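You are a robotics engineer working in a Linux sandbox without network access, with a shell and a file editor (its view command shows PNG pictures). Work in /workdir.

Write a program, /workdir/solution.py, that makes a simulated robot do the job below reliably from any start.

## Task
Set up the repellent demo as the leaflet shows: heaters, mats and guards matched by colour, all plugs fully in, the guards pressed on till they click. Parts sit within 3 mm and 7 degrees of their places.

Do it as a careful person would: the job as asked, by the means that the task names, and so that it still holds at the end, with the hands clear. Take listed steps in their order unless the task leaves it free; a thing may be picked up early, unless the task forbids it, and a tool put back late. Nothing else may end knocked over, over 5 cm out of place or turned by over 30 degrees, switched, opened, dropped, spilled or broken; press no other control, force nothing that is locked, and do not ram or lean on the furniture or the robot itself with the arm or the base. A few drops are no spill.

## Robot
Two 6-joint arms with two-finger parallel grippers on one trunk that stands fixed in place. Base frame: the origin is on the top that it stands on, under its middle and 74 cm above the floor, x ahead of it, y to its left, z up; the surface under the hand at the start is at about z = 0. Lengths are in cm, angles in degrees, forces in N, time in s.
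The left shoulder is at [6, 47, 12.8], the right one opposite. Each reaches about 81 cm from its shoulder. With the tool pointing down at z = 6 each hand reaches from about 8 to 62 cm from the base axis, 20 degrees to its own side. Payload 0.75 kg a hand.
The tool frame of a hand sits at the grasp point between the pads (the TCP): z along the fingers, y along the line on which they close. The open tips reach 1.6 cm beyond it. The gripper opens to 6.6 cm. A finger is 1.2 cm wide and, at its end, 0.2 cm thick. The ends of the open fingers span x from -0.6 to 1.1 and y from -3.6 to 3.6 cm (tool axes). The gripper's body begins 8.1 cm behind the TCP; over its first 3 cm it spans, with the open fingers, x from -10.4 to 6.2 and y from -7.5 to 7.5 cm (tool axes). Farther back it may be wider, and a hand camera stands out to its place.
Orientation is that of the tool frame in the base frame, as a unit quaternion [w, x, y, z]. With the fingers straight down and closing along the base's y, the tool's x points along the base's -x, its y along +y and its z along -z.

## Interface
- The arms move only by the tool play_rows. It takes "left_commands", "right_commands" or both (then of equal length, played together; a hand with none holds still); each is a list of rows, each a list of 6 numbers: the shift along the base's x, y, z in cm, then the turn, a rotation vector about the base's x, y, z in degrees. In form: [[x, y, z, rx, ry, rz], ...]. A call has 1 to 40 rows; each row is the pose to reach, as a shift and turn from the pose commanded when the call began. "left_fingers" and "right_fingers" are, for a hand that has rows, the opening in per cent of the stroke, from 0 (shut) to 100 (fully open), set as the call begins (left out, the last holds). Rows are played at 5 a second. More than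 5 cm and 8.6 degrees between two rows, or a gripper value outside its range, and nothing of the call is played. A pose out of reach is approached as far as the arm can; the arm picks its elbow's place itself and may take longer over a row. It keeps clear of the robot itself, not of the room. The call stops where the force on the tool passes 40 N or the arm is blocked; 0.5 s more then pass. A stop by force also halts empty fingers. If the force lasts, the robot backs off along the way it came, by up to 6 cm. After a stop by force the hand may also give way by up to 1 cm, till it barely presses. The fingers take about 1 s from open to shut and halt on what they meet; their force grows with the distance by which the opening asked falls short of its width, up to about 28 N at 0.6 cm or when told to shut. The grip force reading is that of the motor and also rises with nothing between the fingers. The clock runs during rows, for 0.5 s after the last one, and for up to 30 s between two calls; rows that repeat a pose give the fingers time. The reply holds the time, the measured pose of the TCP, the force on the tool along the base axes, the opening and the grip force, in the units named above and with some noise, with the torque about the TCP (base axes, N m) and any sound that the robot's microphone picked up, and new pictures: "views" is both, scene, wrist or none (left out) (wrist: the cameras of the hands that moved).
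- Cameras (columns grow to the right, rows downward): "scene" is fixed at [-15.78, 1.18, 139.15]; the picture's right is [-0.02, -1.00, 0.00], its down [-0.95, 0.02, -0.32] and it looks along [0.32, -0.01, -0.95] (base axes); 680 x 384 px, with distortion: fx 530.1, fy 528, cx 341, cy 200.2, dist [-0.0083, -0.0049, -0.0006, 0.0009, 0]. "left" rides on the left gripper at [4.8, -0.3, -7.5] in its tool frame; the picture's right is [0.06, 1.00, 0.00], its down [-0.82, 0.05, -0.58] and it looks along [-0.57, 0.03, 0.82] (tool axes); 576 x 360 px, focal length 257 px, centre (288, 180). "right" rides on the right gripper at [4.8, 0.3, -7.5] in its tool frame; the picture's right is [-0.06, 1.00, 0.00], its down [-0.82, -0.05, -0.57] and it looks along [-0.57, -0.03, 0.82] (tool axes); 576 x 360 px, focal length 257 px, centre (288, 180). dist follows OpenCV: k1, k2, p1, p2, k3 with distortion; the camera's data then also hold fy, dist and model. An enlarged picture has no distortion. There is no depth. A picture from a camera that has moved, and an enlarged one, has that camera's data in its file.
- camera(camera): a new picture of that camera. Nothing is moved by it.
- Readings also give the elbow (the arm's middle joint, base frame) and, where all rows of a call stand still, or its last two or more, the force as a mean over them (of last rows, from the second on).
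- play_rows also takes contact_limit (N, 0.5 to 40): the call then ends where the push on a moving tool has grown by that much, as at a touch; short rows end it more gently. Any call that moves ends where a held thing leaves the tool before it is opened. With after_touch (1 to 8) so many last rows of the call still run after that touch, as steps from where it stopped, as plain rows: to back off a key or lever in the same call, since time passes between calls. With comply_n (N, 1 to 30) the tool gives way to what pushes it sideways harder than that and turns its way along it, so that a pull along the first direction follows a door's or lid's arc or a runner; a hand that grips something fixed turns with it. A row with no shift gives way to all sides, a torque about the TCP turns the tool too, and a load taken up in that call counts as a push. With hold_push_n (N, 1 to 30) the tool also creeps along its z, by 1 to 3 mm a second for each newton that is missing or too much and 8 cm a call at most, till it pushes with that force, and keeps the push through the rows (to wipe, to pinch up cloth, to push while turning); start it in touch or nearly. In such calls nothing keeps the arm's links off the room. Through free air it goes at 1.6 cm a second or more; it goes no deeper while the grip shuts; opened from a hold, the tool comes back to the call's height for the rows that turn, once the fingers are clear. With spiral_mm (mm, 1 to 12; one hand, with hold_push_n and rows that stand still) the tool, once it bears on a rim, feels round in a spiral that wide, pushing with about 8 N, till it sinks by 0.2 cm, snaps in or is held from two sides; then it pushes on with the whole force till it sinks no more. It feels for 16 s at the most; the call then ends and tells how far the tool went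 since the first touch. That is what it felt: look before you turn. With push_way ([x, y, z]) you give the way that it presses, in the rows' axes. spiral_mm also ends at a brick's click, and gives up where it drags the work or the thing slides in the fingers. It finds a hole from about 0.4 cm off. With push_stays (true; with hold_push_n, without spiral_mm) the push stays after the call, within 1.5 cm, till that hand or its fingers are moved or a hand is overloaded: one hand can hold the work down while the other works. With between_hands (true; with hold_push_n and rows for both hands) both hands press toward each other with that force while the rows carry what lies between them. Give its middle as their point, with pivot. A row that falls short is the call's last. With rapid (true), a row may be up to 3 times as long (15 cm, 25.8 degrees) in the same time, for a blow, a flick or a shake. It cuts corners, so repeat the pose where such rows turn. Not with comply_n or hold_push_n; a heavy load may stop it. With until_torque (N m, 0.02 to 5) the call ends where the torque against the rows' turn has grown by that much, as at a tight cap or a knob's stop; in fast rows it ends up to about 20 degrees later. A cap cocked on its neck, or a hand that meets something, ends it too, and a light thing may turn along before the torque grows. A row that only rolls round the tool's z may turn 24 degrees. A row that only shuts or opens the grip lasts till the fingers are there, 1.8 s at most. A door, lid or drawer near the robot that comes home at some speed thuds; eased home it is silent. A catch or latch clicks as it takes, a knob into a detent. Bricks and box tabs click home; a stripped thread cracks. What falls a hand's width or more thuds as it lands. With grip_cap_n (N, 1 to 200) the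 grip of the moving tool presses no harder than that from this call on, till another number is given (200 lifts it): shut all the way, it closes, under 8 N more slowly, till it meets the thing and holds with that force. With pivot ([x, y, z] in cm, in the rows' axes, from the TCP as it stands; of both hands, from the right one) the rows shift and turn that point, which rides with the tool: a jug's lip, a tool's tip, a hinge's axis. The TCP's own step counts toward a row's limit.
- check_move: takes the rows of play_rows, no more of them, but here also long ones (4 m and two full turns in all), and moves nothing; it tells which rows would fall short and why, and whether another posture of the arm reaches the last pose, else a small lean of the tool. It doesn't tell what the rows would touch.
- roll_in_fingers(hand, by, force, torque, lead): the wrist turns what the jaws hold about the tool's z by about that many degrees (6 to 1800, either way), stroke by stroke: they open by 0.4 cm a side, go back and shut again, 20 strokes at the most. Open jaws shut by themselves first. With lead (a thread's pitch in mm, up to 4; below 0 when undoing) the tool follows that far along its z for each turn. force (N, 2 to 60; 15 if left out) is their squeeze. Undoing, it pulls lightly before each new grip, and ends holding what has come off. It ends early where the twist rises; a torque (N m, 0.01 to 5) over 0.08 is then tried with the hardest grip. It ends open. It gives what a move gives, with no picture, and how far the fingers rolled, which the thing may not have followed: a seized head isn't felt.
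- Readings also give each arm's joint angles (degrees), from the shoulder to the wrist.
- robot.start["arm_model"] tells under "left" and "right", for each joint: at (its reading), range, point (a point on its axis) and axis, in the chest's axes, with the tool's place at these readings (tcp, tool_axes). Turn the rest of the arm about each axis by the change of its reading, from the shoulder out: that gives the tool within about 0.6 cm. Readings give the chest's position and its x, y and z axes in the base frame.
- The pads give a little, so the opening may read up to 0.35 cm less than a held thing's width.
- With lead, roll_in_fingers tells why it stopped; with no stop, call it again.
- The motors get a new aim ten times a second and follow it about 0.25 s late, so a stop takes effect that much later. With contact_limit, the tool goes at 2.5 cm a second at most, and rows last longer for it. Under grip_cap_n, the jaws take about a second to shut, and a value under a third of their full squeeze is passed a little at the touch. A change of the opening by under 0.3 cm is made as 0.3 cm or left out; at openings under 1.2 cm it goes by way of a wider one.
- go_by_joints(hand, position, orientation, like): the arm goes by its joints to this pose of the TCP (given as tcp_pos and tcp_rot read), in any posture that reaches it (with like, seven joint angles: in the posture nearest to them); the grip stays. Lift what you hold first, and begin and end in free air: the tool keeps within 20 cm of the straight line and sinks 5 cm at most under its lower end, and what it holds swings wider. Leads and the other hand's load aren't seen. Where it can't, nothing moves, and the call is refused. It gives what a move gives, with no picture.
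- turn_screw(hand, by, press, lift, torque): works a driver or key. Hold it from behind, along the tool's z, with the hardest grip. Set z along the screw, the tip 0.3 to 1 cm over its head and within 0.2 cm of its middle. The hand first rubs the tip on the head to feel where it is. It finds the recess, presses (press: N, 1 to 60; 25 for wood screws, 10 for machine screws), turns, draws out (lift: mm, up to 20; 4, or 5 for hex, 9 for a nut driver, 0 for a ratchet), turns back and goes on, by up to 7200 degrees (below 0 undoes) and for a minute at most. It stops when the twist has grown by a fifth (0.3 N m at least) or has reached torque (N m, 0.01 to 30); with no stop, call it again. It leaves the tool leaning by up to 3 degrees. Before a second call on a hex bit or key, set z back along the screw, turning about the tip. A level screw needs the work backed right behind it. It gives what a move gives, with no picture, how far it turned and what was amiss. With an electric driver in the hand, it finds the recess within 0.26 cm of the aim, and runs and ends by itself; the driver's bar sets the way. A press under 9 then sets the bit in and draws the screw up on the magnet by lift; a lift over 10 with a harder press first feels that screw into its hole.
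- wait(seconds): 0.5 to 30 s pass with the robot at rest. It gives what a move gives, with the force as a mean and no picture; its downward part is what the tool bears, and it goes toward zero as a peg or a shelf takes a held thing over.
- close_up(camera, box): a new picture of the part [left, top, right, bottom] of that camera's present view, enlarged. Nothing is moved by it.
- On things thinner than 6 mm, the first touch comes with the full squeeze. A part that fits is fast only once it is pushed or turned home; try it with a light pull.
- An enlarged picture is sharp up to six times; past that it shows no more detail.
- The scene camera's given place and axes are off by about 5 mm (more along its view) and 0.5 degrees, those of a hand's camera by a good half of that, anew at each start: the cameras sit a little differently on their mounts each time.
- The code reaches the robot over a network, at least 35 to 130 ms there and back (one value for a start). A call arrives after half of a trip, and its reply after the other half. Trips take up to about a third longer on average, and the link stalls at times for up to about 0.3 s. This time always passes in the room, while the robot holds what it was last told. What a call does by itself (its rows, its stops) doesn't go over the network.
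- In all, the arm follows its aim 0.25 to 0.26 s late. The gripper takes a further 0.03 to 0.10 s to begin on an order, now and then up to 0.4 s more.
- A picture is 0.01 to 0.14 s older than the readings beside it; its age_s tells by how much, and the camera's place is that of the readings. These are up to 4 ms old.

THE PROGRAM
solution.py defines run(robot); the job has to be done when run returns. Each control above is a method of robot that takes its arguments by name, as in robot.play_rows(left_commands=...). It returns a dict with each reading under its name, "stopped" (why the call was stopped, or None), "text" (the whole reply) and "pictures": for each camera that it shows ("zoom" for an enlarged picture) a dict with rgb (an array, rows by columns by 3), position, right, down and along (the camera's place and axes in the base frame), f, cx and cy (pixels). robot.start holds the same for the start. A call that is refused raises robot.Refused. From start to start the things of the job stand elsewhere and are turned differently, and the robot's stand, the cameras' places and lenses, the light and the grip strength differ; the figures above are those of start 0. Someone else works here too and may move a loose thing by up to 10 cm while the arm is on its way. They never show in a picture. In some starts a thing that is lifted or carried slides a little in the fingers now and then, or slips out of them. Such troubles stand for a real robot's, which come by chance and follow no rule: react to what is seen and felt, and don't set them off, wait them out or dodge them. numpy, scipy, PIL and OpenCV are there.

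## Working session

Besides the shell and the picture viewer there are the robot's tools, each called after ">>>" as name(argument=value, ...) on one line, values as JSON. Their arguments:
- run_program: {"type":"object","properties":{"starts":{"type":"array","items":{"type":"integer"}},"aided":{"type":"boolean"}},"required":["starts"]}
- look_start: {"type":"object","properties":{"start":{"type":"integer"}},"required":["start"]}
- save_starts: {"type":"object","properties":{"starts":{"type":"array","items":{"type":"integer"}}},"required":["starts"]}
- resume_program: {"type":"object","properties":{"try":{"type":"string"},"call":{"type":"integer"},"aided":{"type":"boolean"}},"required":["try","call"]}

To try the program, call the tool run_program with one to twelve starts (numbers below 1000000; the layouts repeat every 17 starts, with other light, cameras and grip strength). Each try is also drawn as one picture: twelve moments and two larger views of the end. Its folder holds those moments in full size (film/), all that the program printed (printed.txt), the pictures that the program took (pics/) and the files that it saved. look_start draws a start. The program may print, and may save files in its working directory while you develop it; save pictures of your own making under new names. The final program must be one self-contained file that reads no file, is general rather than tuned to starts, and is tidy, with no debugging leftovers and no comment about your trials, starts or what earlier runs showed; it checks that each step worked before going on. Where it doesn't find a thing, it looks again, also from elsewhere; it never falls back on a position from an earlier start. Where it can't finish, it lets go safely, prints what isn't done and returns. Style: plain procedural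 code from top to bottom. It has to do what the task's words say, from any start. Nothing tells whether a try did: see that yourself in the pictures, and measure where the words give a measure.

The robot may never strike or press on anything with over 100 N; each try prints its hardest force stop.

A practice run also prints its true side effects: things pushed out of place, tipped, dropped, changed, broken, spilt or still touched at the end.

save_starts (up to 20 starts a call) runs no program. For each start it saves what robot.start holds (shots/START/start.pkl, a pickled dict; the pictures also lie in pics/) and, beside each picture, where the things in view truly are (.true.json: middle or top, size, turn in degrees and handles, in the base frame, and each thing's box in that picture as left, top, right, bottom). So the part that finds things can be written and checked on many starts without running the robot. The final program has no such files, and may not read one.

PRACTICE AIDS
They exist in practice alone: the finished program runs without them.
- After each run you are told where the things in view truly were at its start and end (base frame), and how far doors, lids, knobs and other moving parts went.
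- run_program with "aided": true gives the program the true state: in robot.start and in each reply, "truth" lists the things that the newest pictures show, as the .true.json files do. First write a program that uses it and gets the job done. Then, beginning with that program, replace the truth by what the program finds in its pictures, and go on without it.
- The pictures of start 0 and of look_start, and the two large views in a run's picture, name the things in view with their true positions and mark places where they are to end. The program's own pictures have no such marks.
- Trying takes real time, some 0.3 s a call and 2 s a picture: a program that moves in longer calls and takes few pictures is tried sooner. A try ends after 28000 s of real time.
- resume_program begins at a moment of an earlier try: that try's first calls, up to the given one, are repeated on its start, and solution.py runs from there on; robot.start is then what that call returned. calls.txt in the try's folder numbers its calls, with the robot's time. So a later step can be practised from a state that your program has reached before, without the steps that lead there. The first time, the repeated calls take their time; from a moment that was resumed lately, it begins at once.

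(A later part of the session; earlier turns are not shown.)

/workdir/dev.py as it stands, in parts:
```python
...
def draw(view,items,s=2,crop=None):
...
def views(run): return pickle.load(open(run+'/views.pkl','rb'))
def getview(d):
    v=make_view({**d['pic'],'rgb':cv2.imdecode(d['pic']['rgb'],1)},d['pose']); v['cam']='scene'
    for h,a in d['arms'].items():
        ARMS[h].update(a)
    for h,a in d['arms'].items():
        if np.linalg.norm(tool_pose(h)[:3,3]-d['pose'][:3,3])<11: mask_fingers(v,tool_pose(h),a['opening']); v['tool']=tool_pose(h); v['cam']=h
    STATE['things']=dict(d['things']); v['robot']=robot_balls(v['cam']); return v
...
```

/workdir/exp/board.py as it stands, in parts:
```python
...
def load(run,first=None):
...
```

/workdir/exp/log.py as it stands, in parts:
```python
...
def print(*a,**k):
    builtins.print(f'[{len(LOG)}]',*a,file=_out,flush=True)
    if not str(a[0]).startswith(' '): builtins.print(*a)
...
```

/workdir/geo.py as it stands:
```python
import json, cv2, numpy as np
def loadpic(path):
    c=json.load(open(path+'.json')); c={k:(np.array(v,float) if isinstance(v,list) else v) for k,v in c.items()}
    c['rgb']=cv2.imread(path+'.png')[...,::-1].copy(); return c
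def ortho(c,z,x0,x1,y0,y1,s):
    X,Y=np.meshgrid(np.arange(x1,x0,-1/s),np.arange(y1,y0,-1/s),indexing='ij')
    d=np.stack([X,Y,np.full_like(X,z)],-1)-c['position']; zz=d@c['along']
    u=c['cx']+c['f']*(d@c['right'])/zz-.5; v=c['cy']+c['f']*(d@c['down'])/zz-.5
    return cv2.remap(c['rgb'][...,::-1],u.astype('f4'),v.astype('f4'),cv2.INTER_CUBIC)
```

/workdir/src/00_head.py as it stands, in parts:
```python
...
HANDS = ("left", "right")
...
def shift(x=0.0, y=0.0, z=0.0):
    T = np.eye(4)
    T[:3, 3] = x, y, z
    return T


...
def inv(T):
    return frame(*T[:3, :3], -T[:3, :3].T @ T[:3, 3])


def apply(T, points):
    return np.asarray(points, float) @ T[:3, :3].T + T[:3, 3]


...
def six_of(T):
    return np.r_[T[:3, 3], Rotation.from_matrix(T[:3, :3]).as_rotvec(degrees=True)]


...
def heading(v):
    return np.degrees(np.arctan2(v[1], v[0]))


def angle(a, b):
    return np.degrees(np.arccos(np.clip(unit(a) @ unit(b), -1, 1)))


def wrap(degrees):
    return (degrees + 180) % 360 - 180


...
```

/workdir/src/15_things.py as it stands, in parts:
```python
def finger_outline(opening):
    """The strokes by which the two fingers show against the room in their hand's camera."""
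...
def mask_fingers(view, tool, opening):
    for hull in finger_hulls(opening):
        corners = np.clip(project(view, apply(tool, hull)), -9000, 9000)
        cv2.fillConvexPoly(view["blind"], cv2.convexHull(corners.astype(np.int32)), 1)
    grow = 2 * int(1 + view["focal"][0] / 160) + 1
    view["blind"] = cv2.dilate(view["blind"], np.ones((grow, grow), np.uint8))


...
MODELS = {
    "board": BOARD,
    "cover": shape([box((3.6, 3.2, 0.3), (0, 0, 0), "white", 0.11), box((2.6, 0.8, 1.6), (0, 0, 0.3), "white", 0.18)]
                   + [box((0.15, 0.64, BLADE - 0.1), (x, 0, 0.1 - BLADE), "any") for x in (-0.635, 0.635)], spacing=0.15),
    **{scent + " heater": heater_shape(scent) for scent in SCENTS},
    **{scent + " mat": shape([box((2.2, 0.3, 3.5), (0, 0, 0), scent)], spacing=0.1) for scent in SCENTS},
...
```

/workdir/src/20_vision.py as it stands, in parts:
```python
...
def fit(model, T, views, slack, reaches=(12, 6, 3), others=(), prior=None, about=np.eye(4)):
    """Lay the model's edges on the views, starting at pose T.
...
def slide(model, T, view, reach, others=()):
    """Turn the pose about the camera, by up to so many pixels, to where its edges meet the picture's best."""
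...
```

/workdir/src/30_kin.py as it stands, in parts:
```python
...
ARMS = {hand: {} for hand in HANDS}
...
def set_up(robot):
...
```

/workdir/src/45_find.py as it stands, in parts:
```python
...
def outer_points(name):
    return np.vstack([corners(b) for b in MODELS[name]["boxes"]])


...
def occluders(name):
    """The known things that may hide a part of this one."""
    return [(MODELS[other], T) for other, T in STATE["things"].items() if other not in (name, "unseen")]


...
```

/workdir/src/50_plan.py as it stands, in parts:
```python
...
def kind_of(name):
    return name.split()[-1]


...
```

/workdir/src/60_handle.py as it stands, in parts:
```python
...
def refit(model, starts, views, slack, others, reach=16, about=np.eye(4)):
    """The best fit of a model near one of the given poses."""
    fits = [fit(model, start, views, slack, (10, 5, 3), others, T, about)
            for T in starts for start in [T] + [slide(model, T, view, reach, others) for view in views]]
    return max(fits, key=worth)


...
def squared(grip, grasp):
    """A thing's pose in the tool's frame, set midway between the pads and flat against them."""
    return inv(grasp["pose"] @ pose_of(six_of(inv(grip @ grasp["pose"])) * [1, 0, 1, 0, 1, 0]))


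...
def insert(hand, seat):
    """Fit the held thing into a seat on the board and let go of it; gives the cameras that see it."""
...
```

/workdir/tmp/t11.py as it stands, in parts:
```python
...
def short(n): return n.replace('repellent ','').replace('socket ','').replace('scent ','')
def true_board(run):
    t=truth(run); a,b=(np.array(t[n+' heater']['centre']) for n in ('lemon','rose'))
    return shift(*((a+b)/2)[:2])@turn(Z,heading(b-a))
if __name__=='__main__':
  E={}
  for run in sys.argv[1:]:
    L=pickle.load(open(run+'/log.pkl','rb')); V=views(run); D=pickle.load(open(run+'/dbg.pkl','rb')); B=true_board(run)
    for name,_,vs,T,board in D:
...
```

```bash
cd /workdir && cat > tmp/t13.py <<'EOF'
from dev import *
class R: pass
r=R(); r.start=pickle.load(open('shots/9/start.pkl','rb')); set_up(r)
ims=[]
for a in sys.argv[1:]:
    run,k=a.split(':'); k=int(k); run='runs/'+run
    V=views(run); D=pickle.load(open(run+'/dbg.pkl','rb'))
    name,host,vs,held,hp=next(d for d in D if k in [i for i,_ in d[2]])
    v=getview(V[k]); h=v['cam']; fix=vs[0][1]@inv(v['pose']); v['blind'][:]=0
    F=finger_outline(ARMS[h]['opening']); f=fit(F,slide(F,v['tool'],v,20),[v],(0.3,0.3,0.3,.2,.2,.2),prior=v['tool'])
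    print(a,name,h,'opening',ARMS[h]['opening'],'mount',six_of(ARMS[h]['mount']),round(ARMS[h]['mount_share'],2),'fingers',six_of(inv(v['tool'])@f['pose']),round(f['share'],2))
    im=draw(v,[(MODELS[name],inv(fix)@held),(F,v['tool'])],s=2)
    ims.append(cv2.resize(im,(768,480),interpolation=cv2.INTER_AREA))
while len(ims)%2: ims.append(ims[0]*0)
cv2.imwrite('tmp/a.png',np.vstack([np.hstack(ims[i:i+2]) for i in range(0,len(ims),2)]))
EOF
./py tmp/t13.py 020_start34:50 020_start34:74 020_start39:90 020_start39:144
```

```text
020_start34:50 cover right opening 0.68 mount [-0.32 -0.05  0.16  0.01 -0.03  0.04] 1.0 fingers [ 0.03 -0.13 -0.05  0.   -0.03  0.  ] 0.75
020_start34:74 iris heater right opening 5.12 mount [-0.32 -0.05  0.16  0.01 -0.03  0.04] 1.0 fingers [-0.05 -0.09 -0.01 -0.    0.01  0.  ] 0.34
020_start39:90 lemon mat right opening 0.18 mount [-0.28  0.11  0.3  -0.08 -0.03  0.16] 1.0 fingers [-0.09 -0.12 -0.04  0.   -0.02  0.01] 0.59
020_start39:144 iris guard right opening 3.54 mount [-0.28  0.11  0.3  -0.08 -0.03  0.16] 1.0 fingers [ 0.15 -0.13 -0.13  0.08 -0.06 -0.16] 0.8
```

View /workdir/tmp/a.png

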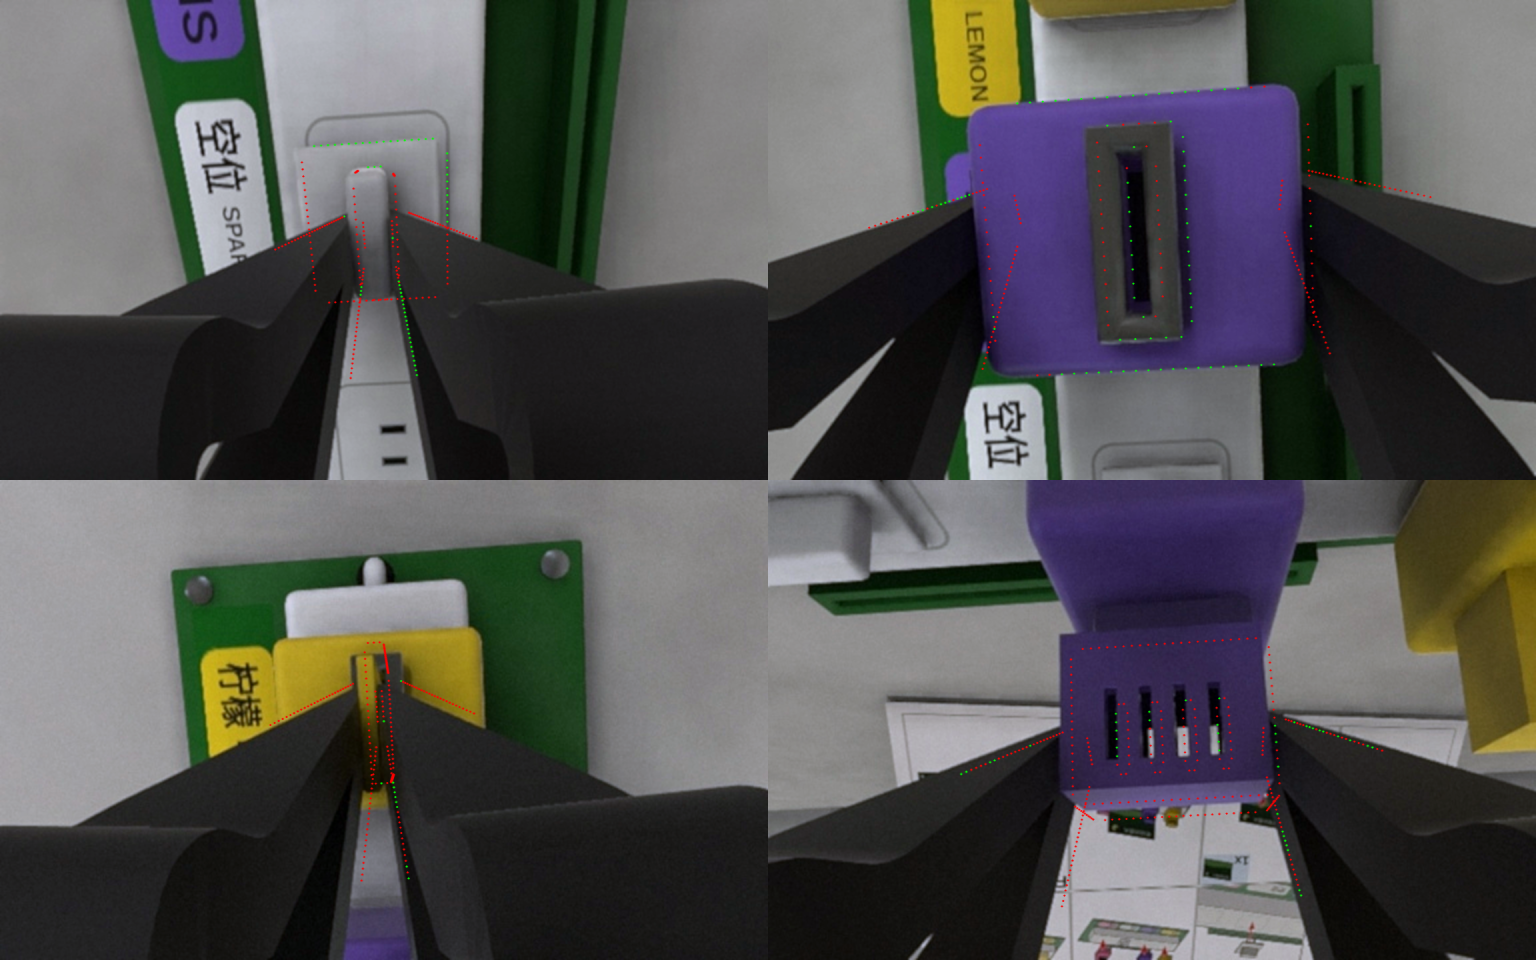

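```bash
cd /workdir; cat > tmp/t14.py <<'EOF'
from dev import *
sys.path.insert(0,'tmp')
from t11 import short,true_board
class R: pass
r=R(); r.start=pickle.load(open('shots/9/start.pkl','rb')); set_up(r)
np.set_printoptions(precision=2,suppress=True,linewidth=250,sign=' ',floatmode='fixed')
def cases(runs):
  for run in runs:
    L=pickle.load(open(run+'/log.pkl','rb')); V=views(run); D=pickle.load(open(run+'/dbg.pkl','rb')); B=true_board(run)
    for name,_,vs,T,board in D:
        d=V[vs[0][0]]; hand=[h for h in HANDS if d['arms'][h]['load']==name]
        t=[t for t in L[V[vs[-1][0]]['call']-1][2].get('truth') or [] if short(t['name'])==name]
        if not t or not hand: continue
        hand=hand[0]; ws=[]
        for i,pose in vs:
            v=getview(V[i])
            if ws: mask_fingers(v,ws[0]['tool'],ARMS[hand]['opening'])
            v['fix']=pose@inv(v['pose']); v['pose']=pose; v['id']=i; ws.append(v)
        pts=outer_points(name); mid=(pts.min(0)+pts.max(0))/2
        yield dict(run=run,name=name,hand=hand,views=ws,old=T,board=board,true=apply(inv(B),t[0]['centre']),t=t[0],mid=mid,B=B)
def err(c,T):
    P=inv(c['board'])@T
    return np.r_[apply(P,c['mid'])-c['true'],angle(P[:3,2],Z)-c['t']['tilt'],wrap(2*(heading((c['B']@P)[:3,0])-c['t']['yaw']))/2]
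def report(E):
    for tag,e in E.items():
        print(tag)
        for k in ('cover','heater','mat','guard','card'):
            a=np.array([x for n,x in e if kind_of(n)==k])
            if len(a): print('   ',k.ljust(6),len(a),'rms',np.sqrt((a**2).mean(0)),'med',np.median(np.abs(a),0),'max',np.abs(a).max(0))
if __name__=='__main__':
    E={}; ys={}
    for c in cases(sys.argv[1:]):
        name,hand,vs=c['name'],c['hand'],c['views']; arm=ARMS[hand]; tool=vs[0]['fix']@vs[0]['tool']
        grip=shift(y=-.12)@squared(arm['grip'],arm['grasp']); pinch=inv(grip)@shift(.3,-.12,1.1)
        E.setdefault('old',[]).append((name,err(c,c['old'])))
        for tag,slack in dict(t=(.12,.015,.12,.5,2,.5),m=(.2,.04,.2,.5,3,.5),l=(.2,.1,.2,1,3,1)).items():
            f=refit(MODELS[name],[tool@grip],vs,slack,occluders(name),16,pinch)
            E.setdefault(tag,[]).append((name,np.r_[err(c,f['pose']),f['share']]))
            if tag=='l' and f['share']>.75: ys.setdefault((c['run'],hand),[]).append(six_of(inv(tool@grip@pinch)@f['pose']@pinch))
    report(E)
    for k,v in ys.items(): print(k,len(v),np.median(v,0),np.std(v,0))
EOF
time ./py tmp/t14.py runs/020_start34 runs/020_start39 runs/020_start40
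```

```text
old
    cover  11 rms [ 0.05  0.15  0.09  0.80  0.25] med [ 0.03  0.14  0.05  0.16  0.18] max [ 0.10  0.23  0.20  1.82  0.42]
    heater 27 rms [ 0.08  0.12  0.09  2.58  0.41] med [ 0.04  0.12  0.07  0.42  0.24] max [  0.33   0.18   0.15  13.17   1.14]
    mat    31 rms [ 0.17  0.14  0.17  3.36  0.33] med [ 0.08  0.11  0.09  0.43  0.20] max [  0.68   0.26   0.42  16.68   1.03]
    guard  27 rms [ 0.08  0.09  0.08  1.15  0.34] med [ 0.07  0.07  0.05  0.55  0.21] max [ 0.19  0.21  0.20  2.83  0.84]
    card   12 rms [ 0.17  0.19  0.13  0.73  0.61] med [ 0.13  0.14  0.11  0.40  0.54] max [ 0.29  0.35  0.23  1.70  1.25]
t
    cover  11 rms [ 0.03  0.25  0.09  0.72  0.23  0.50] med [ 0.03  0.25  0.07  0.54  0.18  0.43] max [ 0.05  0.37  0.22  1.22  0.41  0.68]
    heater 27 rms [ 0.07  0.22  0.10  0.87  0.35  0.58] med [ 0.04  0.24  0.06  0.41  0.17  0.55] max [ 0.24  0.33  0.25  3.30  0.96  0.84]
    mat    31 rms [ 0.12  0.15  0.22  1.80  0.33  0.51] med [ 0.11  0.13  0.11  0.66  0.18  0.52] max [ 0.19  0.26  0.62  6.37  1.11  0.75]
    guard  27 rms [ 0.10  0.11  0.08  0.74  0.36  0.73] med [ 0.05  0.05  0.04  0.43  0.20  0.75] max [ 0.27  0.30  0.20  1.63  0.94  0.93]
    card   12 rms [ 0.16  0.17  0.19  0.82  0.58  0.63] med [ 0.15  0.16  0.11  0.37  0.34  0.64] max [ 0.29  0.27  0.40  2.38  1.42  0.77]
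m
    cover  11 rms [ 0.04  0.24  0.06  0.89  0.22  0.52] med [ 0.03  0.26  0.03  0.53  0.18  0.45] max [ 0.05  0.36  0.12  1.78  0.38  0.67]
    heater 27 rms [ 0.08  0.18  0.09  1.27  0.33  0.64] med [ 0.03  0.12  0.08  0.49  0.16  0.61] max [ 0.24  0.34  0.15  3.60  0.96  0.85]
    mat    31 rms [ 0.12  0.14  0.12  1.31  0.34  0.60] med [ 0.11  0.12  0.09  0.45  0.20  0.58] max [ 0.20  0.24  0.40  3.90  1.11  0.83]
    guard  27 rms [ 0.04  0.06  0.04  0.72  0.31  0.83] med [ 0.03  0.03  0.04  0.48  0.14  0.83] max [ 0.09  0.21  0.09  1.78  0.81  0.94]
    card   12 rms [ 0.14  0.17  0.11  0.67  0.56  0.65] med [ 0.13  0.16  0.10  0.43  0.30  0.64] max [ 0.21  0.25  0.19  1.59  1.43  0.78]
l
    cover  11 rms [ 0.03  0.09  0.07  0.64  0.33  0.66] med [ 0.03  0.04  0.03  0.38  0.28  0.68] max [ 0.05  0.17  0.16  1.37  0.52  0.73]
    heater 27 rms [ 0.04  0.03  0.09  0.54  0.28  0.76] med [ 0.03  0.02  0.09  0.45  0.19  0.75] max [ 0.10  0.07  0.14  1.34  0.61  0.85]
    mat    31 rms [ 0.07  0.08  0.10  1.23  0.60  0.74] med [ 0.05  0.05  0.06  0.52  0.47  0.75] max [ 0.19  0.22  0.41  3.71  1.35  0.90]
    guard  27 rms [ 0.05  0.07  0.05  0.69  0.33  0.84] med [ 0.03  0.04  0.04  0.49  0.19  0.85] max [ 0.12  0.22  0.11  1.99  0.73  0.93]
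    card   12 rms [ 0.11  0.14  0.10  0.74  0.69  0.71] med [ 0.09  0.13  0.09  0.44  0.42  0.72] max [ 0.20  0.22  0.17  1.71  1.52  0.78]
('runs/020_start34', 'right') 17 [ 0.02 -0.02 -0.02 -0.24  0.39 -0.32] [ 0.08  0.07  0.16  0.46  0.74  0.34]
('runs/020_start34', 'left') 6 [-0.10  0.02  0.01  0.00  0.65  0.05] [ 0.09  0.08  0.04  0.13  1.31  0.07]
('runs/020_start39', 'left') 5 [-0.04  0.07 -0.02  0.02  0.18  0.09] [ 0.07  0.08  0.01  0.22  0.64  0.12]
('runs/020_start39', 'right') 14 [ 0.03 -0.03 -0.02 -0.01 -0.01  0.03] [ 0.17  0.08  0.20  0.28  0.89  0.47]
('runs/020_start40', 'right') 13 [-0.03  0.18  0.01 -0.07  0.04  0.16] [ 0.16  0.07  0.21  0.26  1.19  0.44]
('runs/020_start40', 'left') 6 [ 0.01  0.18 -0.03  0.09 -0.05 -0.01] [ 0.06  0.07  0.08  0.35  0.49  0.37]
real	0m22.645s
user	0m22.442s
sys	0m0.192s
```

```bash
cd /workdir && cat > tmp/t15.py <<'EOF'
from dev import *
sys.path.insert(0,'tmp')
from t14 import *
E={}; ys={}
for c in cases(sys.argv[1:]):
    name,hand,vs=c['name'],c['hand'],c['views']; arm=ARMS[hand]; tool=vs[0]['fix']@vs[0]['tool']
    grip=squared(arm['grip'],arm['grasp']); pinch=inv(grip)@shift(.3,0,1.1)
    for tag,(slack,yy) in dict(a=((.2,.05,.2,.5,3,.5),(-.13,0,.13)),b=((.2,.1,.2,.5,3,.5),(-.13,0,.13)),c=((.3,.2,.3,1,4,1),(-.13,0,.13)),d=((.3,.2,.3,.5,4,.5),(0,))).items():
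        f=refit(MODELS[name],[tool@shift(y=y)@grip for y in yy],vs,slack,occluders(name),16,pinch)
        E.setdefault(tag,[]).append((name,np.r_[err(c,f['pose']),f['share']]))
        if tag=='b': print(c['run'][-2:],hand[0],vs[0]['id'],name.ljust(12),'w',arm['grasp']['width'],arm['opening'],six_of(inv(tool@grip@pinch)@f['pose']@pinch),'err',E[tag][-1][1],'yaxis z',round(tool[2,1],2),file=open('tmp/o1','a'))
report(E)
EOF
rm -f tmp/o1; time ./py tmp/t15.py runs/020_start34 runs/020_start39 runs/020_start40; awk 'NR%3==1' tmp/o1 | cut -c1-150
```

```text
a
    cover  11 rms [ 0.03  0.03  0.09  0.56  0.28  0.69] med [ 0.03  0.02  0.04  0.35  0.26  0.67] max [ 0.04  0.05  0.19  1.01  0.44  0.77]
    heater 27 rms [ 0.04  0.03  0.09  0.75  0.32  0.76] med [ 0.02  0.03  0.09  0.40  0.20  0.75] max [ 0.10  0.07  0.13  2.46  0.85  0.85]
    mat    31 rms [ 0.10  0.11  0.12  1.19  0.34  0.75] med [ 0.04  0.04  0.05  0.48  0.23  0.77] max [ 0.37  0.32  0.42  3.66  1.11  0.89]
    guard  27 rms [ 0.05  0.05  0.05  0.61  0.32  0.85] med [ 0.04  0.05  0.03  0.46  0.10  0.85] max [ 0.15  0.14  0.11  1.25  0.80  0.94]
    card   12 rms [ 0.14  0.17  0.11  0.65  0.64  0.70] med [ 0.09  0.14  0.09  0.44  0.33  0.72] max [ 0.32  0.41  0.18  1.56  1.44  0.77]
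b
    cover  11 rms [ 0.03  0.02  0.09  0.56  0.26  0.69] med [ 0.03  0.02  0.04  0.37  0.25  0.68] max [ 0.04  0.04  0.19  1.00  0.45  0.77]
    heater 27 rms [ 0.04  0.03  0.09  0.52  0.30  0.76] med [ 0.02  0.02  0.09  0.32  0.20  0.75] max [ 0.10  0.06  0.14  1.27  0.69  0.85]
    mat    31 rms [ 0.07  0.08  0.11  1.07  0.35  0.78] med [ 0.03  0.04  0.06  0.47  0.23  0.78] max [ 0.24  0.32  0.42  2.83  1.16  0.89]
    guard  27 rms [ 0.05  0.05  0.05  0.67  0.32  0.85] med [ 0.04  0.04  0.03  0.45  0.12  0.85] max [ 0.13  0.14  0.11  1.61  0.82  0.94]
    card   12 rms [ 0.10  0.13  0.11  0.81  0.65  0.71] med [ 0.08  0.12  0.08  0.45  0.49  0.73] max [ 0.18  0.21  0.19  1.71  1.45  0.77]
c
    cover  11 rms [ 0.03  0.03  0.10  0.42  0.26  0.70] med [ 0.03  0.03  0.04  0.39  0.17  0.69] max [ 0.04  0.05  0.19  0.74  0.53  0.78]
    heater 27 rms [ 0.04  0.03  0.09  0.52  0.31  0.76] med [ 0.02  0.02  0.09  0.30  0.20  0.75] max [ 0.10  0.06  0.14  1.61  0.81  0.85]
    mat    31 rms [ 0.06  0.06  0.10  0.86  0.71  0.80] med [ 0.03  0.04  0.05  0.44  0.56  0.79] max [ 0.24  0.27  0.41  2.79  1.43  0.90]
    guard  27 rms [ 0.06  0.07  0.05  0.61  0.33  0.85] med [ 0.04  0.04  0.04  0.46  0.23  0.85] max [ 0.14  0.22  0.12  1.43  0.75  0.94]
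    card   12 rms [ 0.26  0.31  0.14  0.85  0.84  0.73] med [ 0.10  0.15  0.13  0.42  0.66  0.73] max [ 0.49  0.63  0.20  1.83  1.43  0.81]
d
    cover  11 rms [ 0.03  0.02  0.10  0.51  0.23  0.68] med [ 0.03  0.02  0.04  0.39  0.17  0.66] max [ 0.04  0.04  0.19  0.97  0.42  0.76]
    heater 27 rms [ 0.04  0.03  0.09  0.71  0.31  0.76] med [ 0.02  0.02  0.09  0.35  0.20  0.75] max [ 0.10  0.06  0.13  2.50  0.64  0.85]
    mat    31 rms [ 0.07  0.08  0.11  0.88  0.35  0.75] med [ 0.03  0.04  0.05  0.44  0.26  0.76] max [ 0.35  0.30  0.41  2.61  1.16  0.89]
    guard  27 rms [ 0.06  0.07  0.05  0.62  0.31  0.85] med [ 0.03  0.04  0.04  0.43  0.10  0.85] max [ 0.14  0.22  0.11  1.46  0.81  0.93]
    card   12 rms [ 0.15  0.20  0.10  0.63  0.63  0.68] med [ 0.10  0.14  0.06  0.47  0.39  0.67] max [ 0.40  0.47  0.19  1.33  1.41  0.77]
34 r 48 cover        w 0.8 0.68 [ 0.00 -0.17  0.42  0.09  0.03 -0.07] err [-0.03 -0.02 -0.01 -0.33 -0.14  0.64] yaxis z -0.0
34 l 58 lemon heater w 5.2 5.12 [ 0.17  0.03 -0.07  0.05  0.85  0.04] err [-0.01 -0.04  0.06 -0.04  0.51  0.72] yaxis z -0.0
34 r 72 iris heater  w 5.2 5.12 [-0.01 -0.15 -0.13 -0.09  0.68 -0.12] err [ 0.00 -0.05  0.10 -0.81 -0.19  0.76] yaxis z 0.0
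34 r 86 rose heater  w 5.2 5.12 [ 0.02 -0.13 -0.02  0.02  1.16 -0.00] err [-0.02  0.01  0.04 -0.32  0.11  0.85] yaxis z -0.0
34 r 96 lemon mat    w 0.3 0.16 [-0.22  0.13 -0.22  0.04  0.50 -0.27] err [ 0.24  0.26 -0.10  0.22 -0.07  0.79] yaxis z -0.0
34 r 108 iris mat     w 0.3 0.16 [ 0.16 -0.01 -0.60 -0.06  1.45 -0.05] err [ 0.02  0.03  0.06  1.84  0.22  0.78] yaxis z -0.0
34 r 120 rose mat     w 0.3 0.16 [ 0.14  0.01 -0.39  0.14  0.15 -0.23] err [-0.06 -0.07  0.05  0.65  0.32  0.86] yaxis z -0.01
34 l 136 lemon guard  w 3.6 3.51 [ 0.10  0.05 -0.02  0.10 -1.28  0.00] err [ 0.12  0.14  0.11  0.71 -0.08  0.83] yaxis z -0.01
34 l 150 iris guard   w 3.6 3.49 [ 0.03  0.09  0.08 -0.08 -1.25 -0.00] err [ 0.13  0.13  0.03  1.51  0.57  0.82] yaxis z -0.01
34 r 164 rose guard   w 3.6 3.49 [-0.11 -0.10 -0.03 -0.03 -0.58 -0.27] err [ 0.03  0.07 -0.02  0.17  0.08  0.85] yaxis z 0.01
34 r 174 card         w 0.3 0.19 [ 0.20 -0.24 -0.14  1.40  0.19  0.51] err [-0.04 -0.11 -0.07  1.71 -0.47  0.74] yaxis z -0.02
39 l 48 cover        w 0.8 0.69 [-0.16  0.13 -0.16 -0.08 -0.14 -0.02] err [ 0.02 -0.03  0.19 -0.37 -0.43  0.66] yaxis z -0.01
39 l 58 lemon heater w 5.2 5.13 [-0.21  0.12 -0.07 -0.19  0.14 -0.18] err [ 0.08  0.00  0.09 -0.47  0.30  0.69] yaxis z 0.0
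39 l 68 iris heater  w 5.2 5.13 [-0.18  0.14 -0.12 -0.12 -0.19 -0.10] err [ 0.03  0.01  0.10  0.30  0.22  0.66] yaxis z -0.0
39 l 78 rose heater  w 5.2 5.1 [-0.22  0.11 -0.11  0.01 -0.34 -0.07] err [-0.07  0.06  0.07 -0.35  0.39  0.75] yaxis z 0.01
39 r 88 lemon mat    w 0.3 0.18 [ 0.10 -0.20 -0.32  0.06  0.47  0.14] err [-0.02  0.04  0.09 -0.19 -0.24  0.69] yaxis z -0.01
39 r 100 iris mat     w 0.3 0.18 [-0.02 -0.19 -0.45  0.21  0.61  0.15] err [-0.06  0.07  0.01  1.02 -1.16  0.86] yaxis z 0.02
39 r 106 iris mat     w 0.3 0.18 [-0.19 -0.16 -0.01  0.20 -0.52  0.01] err [-0.06  0.04  0.03  0.35  0.11  0.72] yaxis z -0.0
39 r 118 rose mat     w 0.3 0.18 [ 0.01  0.02 -0.44  0.13  0.15 -0.23] err [-0.08 -0.05  0.05  0.30  0.74  0.89] yaxis z -0.0
39 l 134 lemon guard  w 3.6 3.48 [-0.05 -0.06 -0.01  0.06  0.49  0.06] err [ 0.01  0.00 -0.04 -0.36 -0.27  0.93] yaxis z 0.01
39 r 144 iris guard   w 3.6 3.54 [ 0.24 -0.15  0.14  0.20 -0.16  0.08] err [ 0.03  0.04 -0.06 -0.22  0.05  0.81] yaxis z 0.0
39 r 154 rose guard   w 3.6 3.48 [-0.02 -0.01  0.08  0.02  0.19 -0.19] err [ 0.04 -0.05 -0.11 -0.48 -0.13  0.82] yaxis z -0.0
39 r 164 card         w 0.3 0.18 [ 0.15 -0.17  0.08 -0.16 -0.03 -0.03] err [ 0.09  0.11 -0.06  0.19  0.52  0.68] yaxis z -0.0
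39 r 176 card         w 0.3 0.18 [-0.07  0.00 -0.01  0.08 -0.02 -0.23] err [ 0.08  0.03 -0.09 -0.43  0.89  0.73] yaxis z -0.0
40 l 50 cover        w 0.8 0.68 [ 0.04  0.16 -0.03 -0.07 -0.15  0.11] err [-0.03  0.04  0.07  0.19 -0.28  0.73] yaxis z -0.0
40 l 56 cover        w 0.8 0.68 [ 0.01  0.16 -0.01  0.16  0.20  0.12] err [-0.00  0.01  0.17  1.00 -0.45  0.77] yaxis z 0.02
40 r 66 lemon heater w 5.2 5.12 [-0.06  0.08  0.02  0.02  2.62  0.11] err [ 0.05  0.02  0.12 -0.09 -0.09  0.80] yaxis z 0.0
40 l 76 iris heater  w 5.2 5.12 [-0.07  0.16 -0.02 -0.07  0.42  0.06] err [-0.10 -0.02  0.11  0.26  0.20  0.71] yaxis z -0.01
40 l 90 rose heater  w 5.2 5.12 [ 0.06  0.15 -0.04  0.03  0.45  0.00] err [-0.04 -0.03  0.03  0.03  0.06  0.83] yaxis z -0.01
40 r 100 lemon mat    w 0.3 0.15 [-0.14  0.09 -0.07  0.13 -1.97 -0.13] err [-0.02 -0.03  0.06  1.72  0.30  0.77] yaxis z 0.02
40 r 112 iris mat     w 0.3 0.15 [ 0.13  0.10 -0.55  0.13 -1.08 -0.18] err [-0.01 -0.03  0.01  0.31  0.36  0.73] yaxis z -0.01
40 r 124 rose mat     w 0.3 0.15 [ 0.37  0.02 -0.63 -0.04  0.13 -0.00] err [ 0.03 -0.05  0.02 -0.54  0.16  0.84] yaxis z -0.01
40 l 140 lemon guard  w 3.6 3.47 [ 0.14 -0.02 -0.04  0.00 -0.07 -0.19] err [-0.01 -0.01 -0.03  0.25  0.12  0.88] yaxis z -0.0
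40 r 150 iris guard   w 3.6 3.53 [ 0.17 -0.00  0.03 -0.16 -0.41  0.07] err [-0.07 -0.06  0.00  0.64  0.02  0.90] yaxis z 0.0
40 r 160 rose guard   w 3.6 3.5 [-0.28  0.09  0.12 -0.07  0.04  0.33] err [-0.06  0.04 -0.08  0.37  0.01  0.92] yaxis z 0.01
40 r 170 card         w 0.3 0.19 [-0.21 -0.13  0.17  0.34  0.78 -0.79] err [-0.14 -0.16 -0.00  0.42  1.45  0.77] yaxis z -0.01
real	0m59.527s
user	0m59.304s
sys	0m0.212s
```

```bash
cd /workdir && grep -v lower runs/020_start40/trace.txt | grep -B7 -A3 "no free way" | cut -c1-170; grep -E "inspect" runs/020_start{34,39,40}/trace.txt | awk '{print $0}' | cut -d: -f2 | cut -c1-100 | awk '{ if ($0 ~ /\] 0\.[0-6]/) print }'; grep -E "push" runs/020_start34/trace.txt | grep -v None | cut -c1-100
```

```text
[303]     host 67 0.79 322 [-0.04 -0.06 -0.04  0.38  0.06  0.19]
[303]     held 0.67 148 slid [-0.04  0.02 -0.01  0.93  2.54  0.39] off [-0.08 -0.07  0.56  2.76  0.85  0.26]
[304]      push 15 0.0 [-4.4 -2.5  6.8] None
[305]      push 19 -0.01 [ 1.   4.4 12.7] None
[306]      push 23 0.05 [ 6.2 12.7 18.1] None
[307]      push 27 0.45 [-2.9  0.4 16.3] None
[308]      push 31 0.44 [ 5.8 12.4 24.4] snap
[314] Trying again: the right arm has no free way.
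[328]   inspect iris heater [68, 69] 0.85 [43.6  19.51  1.88] tilt 90
[328] iris heater left width 5.2 tilt 55 final True 6.8 call 328
[332]    confirm 70 0.83 [-0.1  -0.1   0.2  -0.23 -0.16  0.22]
--
[499]     held 0.67 171 slid [-0.    0.   -0.03  0.03 -0.13  0.03] off [ 0.13  0.03  2.21  0.05 -0.39 -0.07]
[528]     host 90 0.95 174 [ 0.02 -0.12 -0.02 -0.04 -0.21  0.04]
[530]     host 91 0.85 451 [-0.02 -0.05 -0.08  0.04 -0.19 -0.22]
[530]     held 0.67 167 slid [0.02 0.   0.01 0.04 0.66 0.11] off [ 0.12  0.01  0.09 -1.23 -0.5   0.08]
[531]      push 14 0.0 [ 3.7 -5.9 11.8] None
[532]      push 18 0.02 [ 3.2 -5.1 16. ] None
[533]      push 22 0.02 [  5.3 -13.3  19.1] snap
[537] Trying again: the left arm has no free way.
[551]   inspect lemon mat [92, 93] 0.89 [ 43.54 -39.77   4.73] tilt 177
[551] lemon mat right width 0.3 tilt 35 final True 3.3 call 551
[555]    confirm 94 0.95 [-0.29 -0.06  0.06 -0.01  0.03 -0.33]
[1160]   inspect card [170, 171] 0.66 [38.06  2.27  1.67] tilt 8
[1210]   inspect card [178, 179] 0.15 [39.52  0.97  0.16] tilt 2
[168]      push 22 -0.0 [ 2.5  4.6 21.2] snap
[247]      push 20 0.01 [ 2.  -5.6 14.4] snap
[401]      push 26 0.03 [ 0.5  2.7 18.4] snap
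[544]      push 20 0.04 [ 9.7  8.1 16.3] snap
[929]      push 27 0.03 [ 2.7 -1.7 25.1] snap
[1057]      push 22 0.02 [ 2.4 -4.7 20. ] snap
[1182]      push 25 0.08 [ 2.9  3.7 25.5] snap
```

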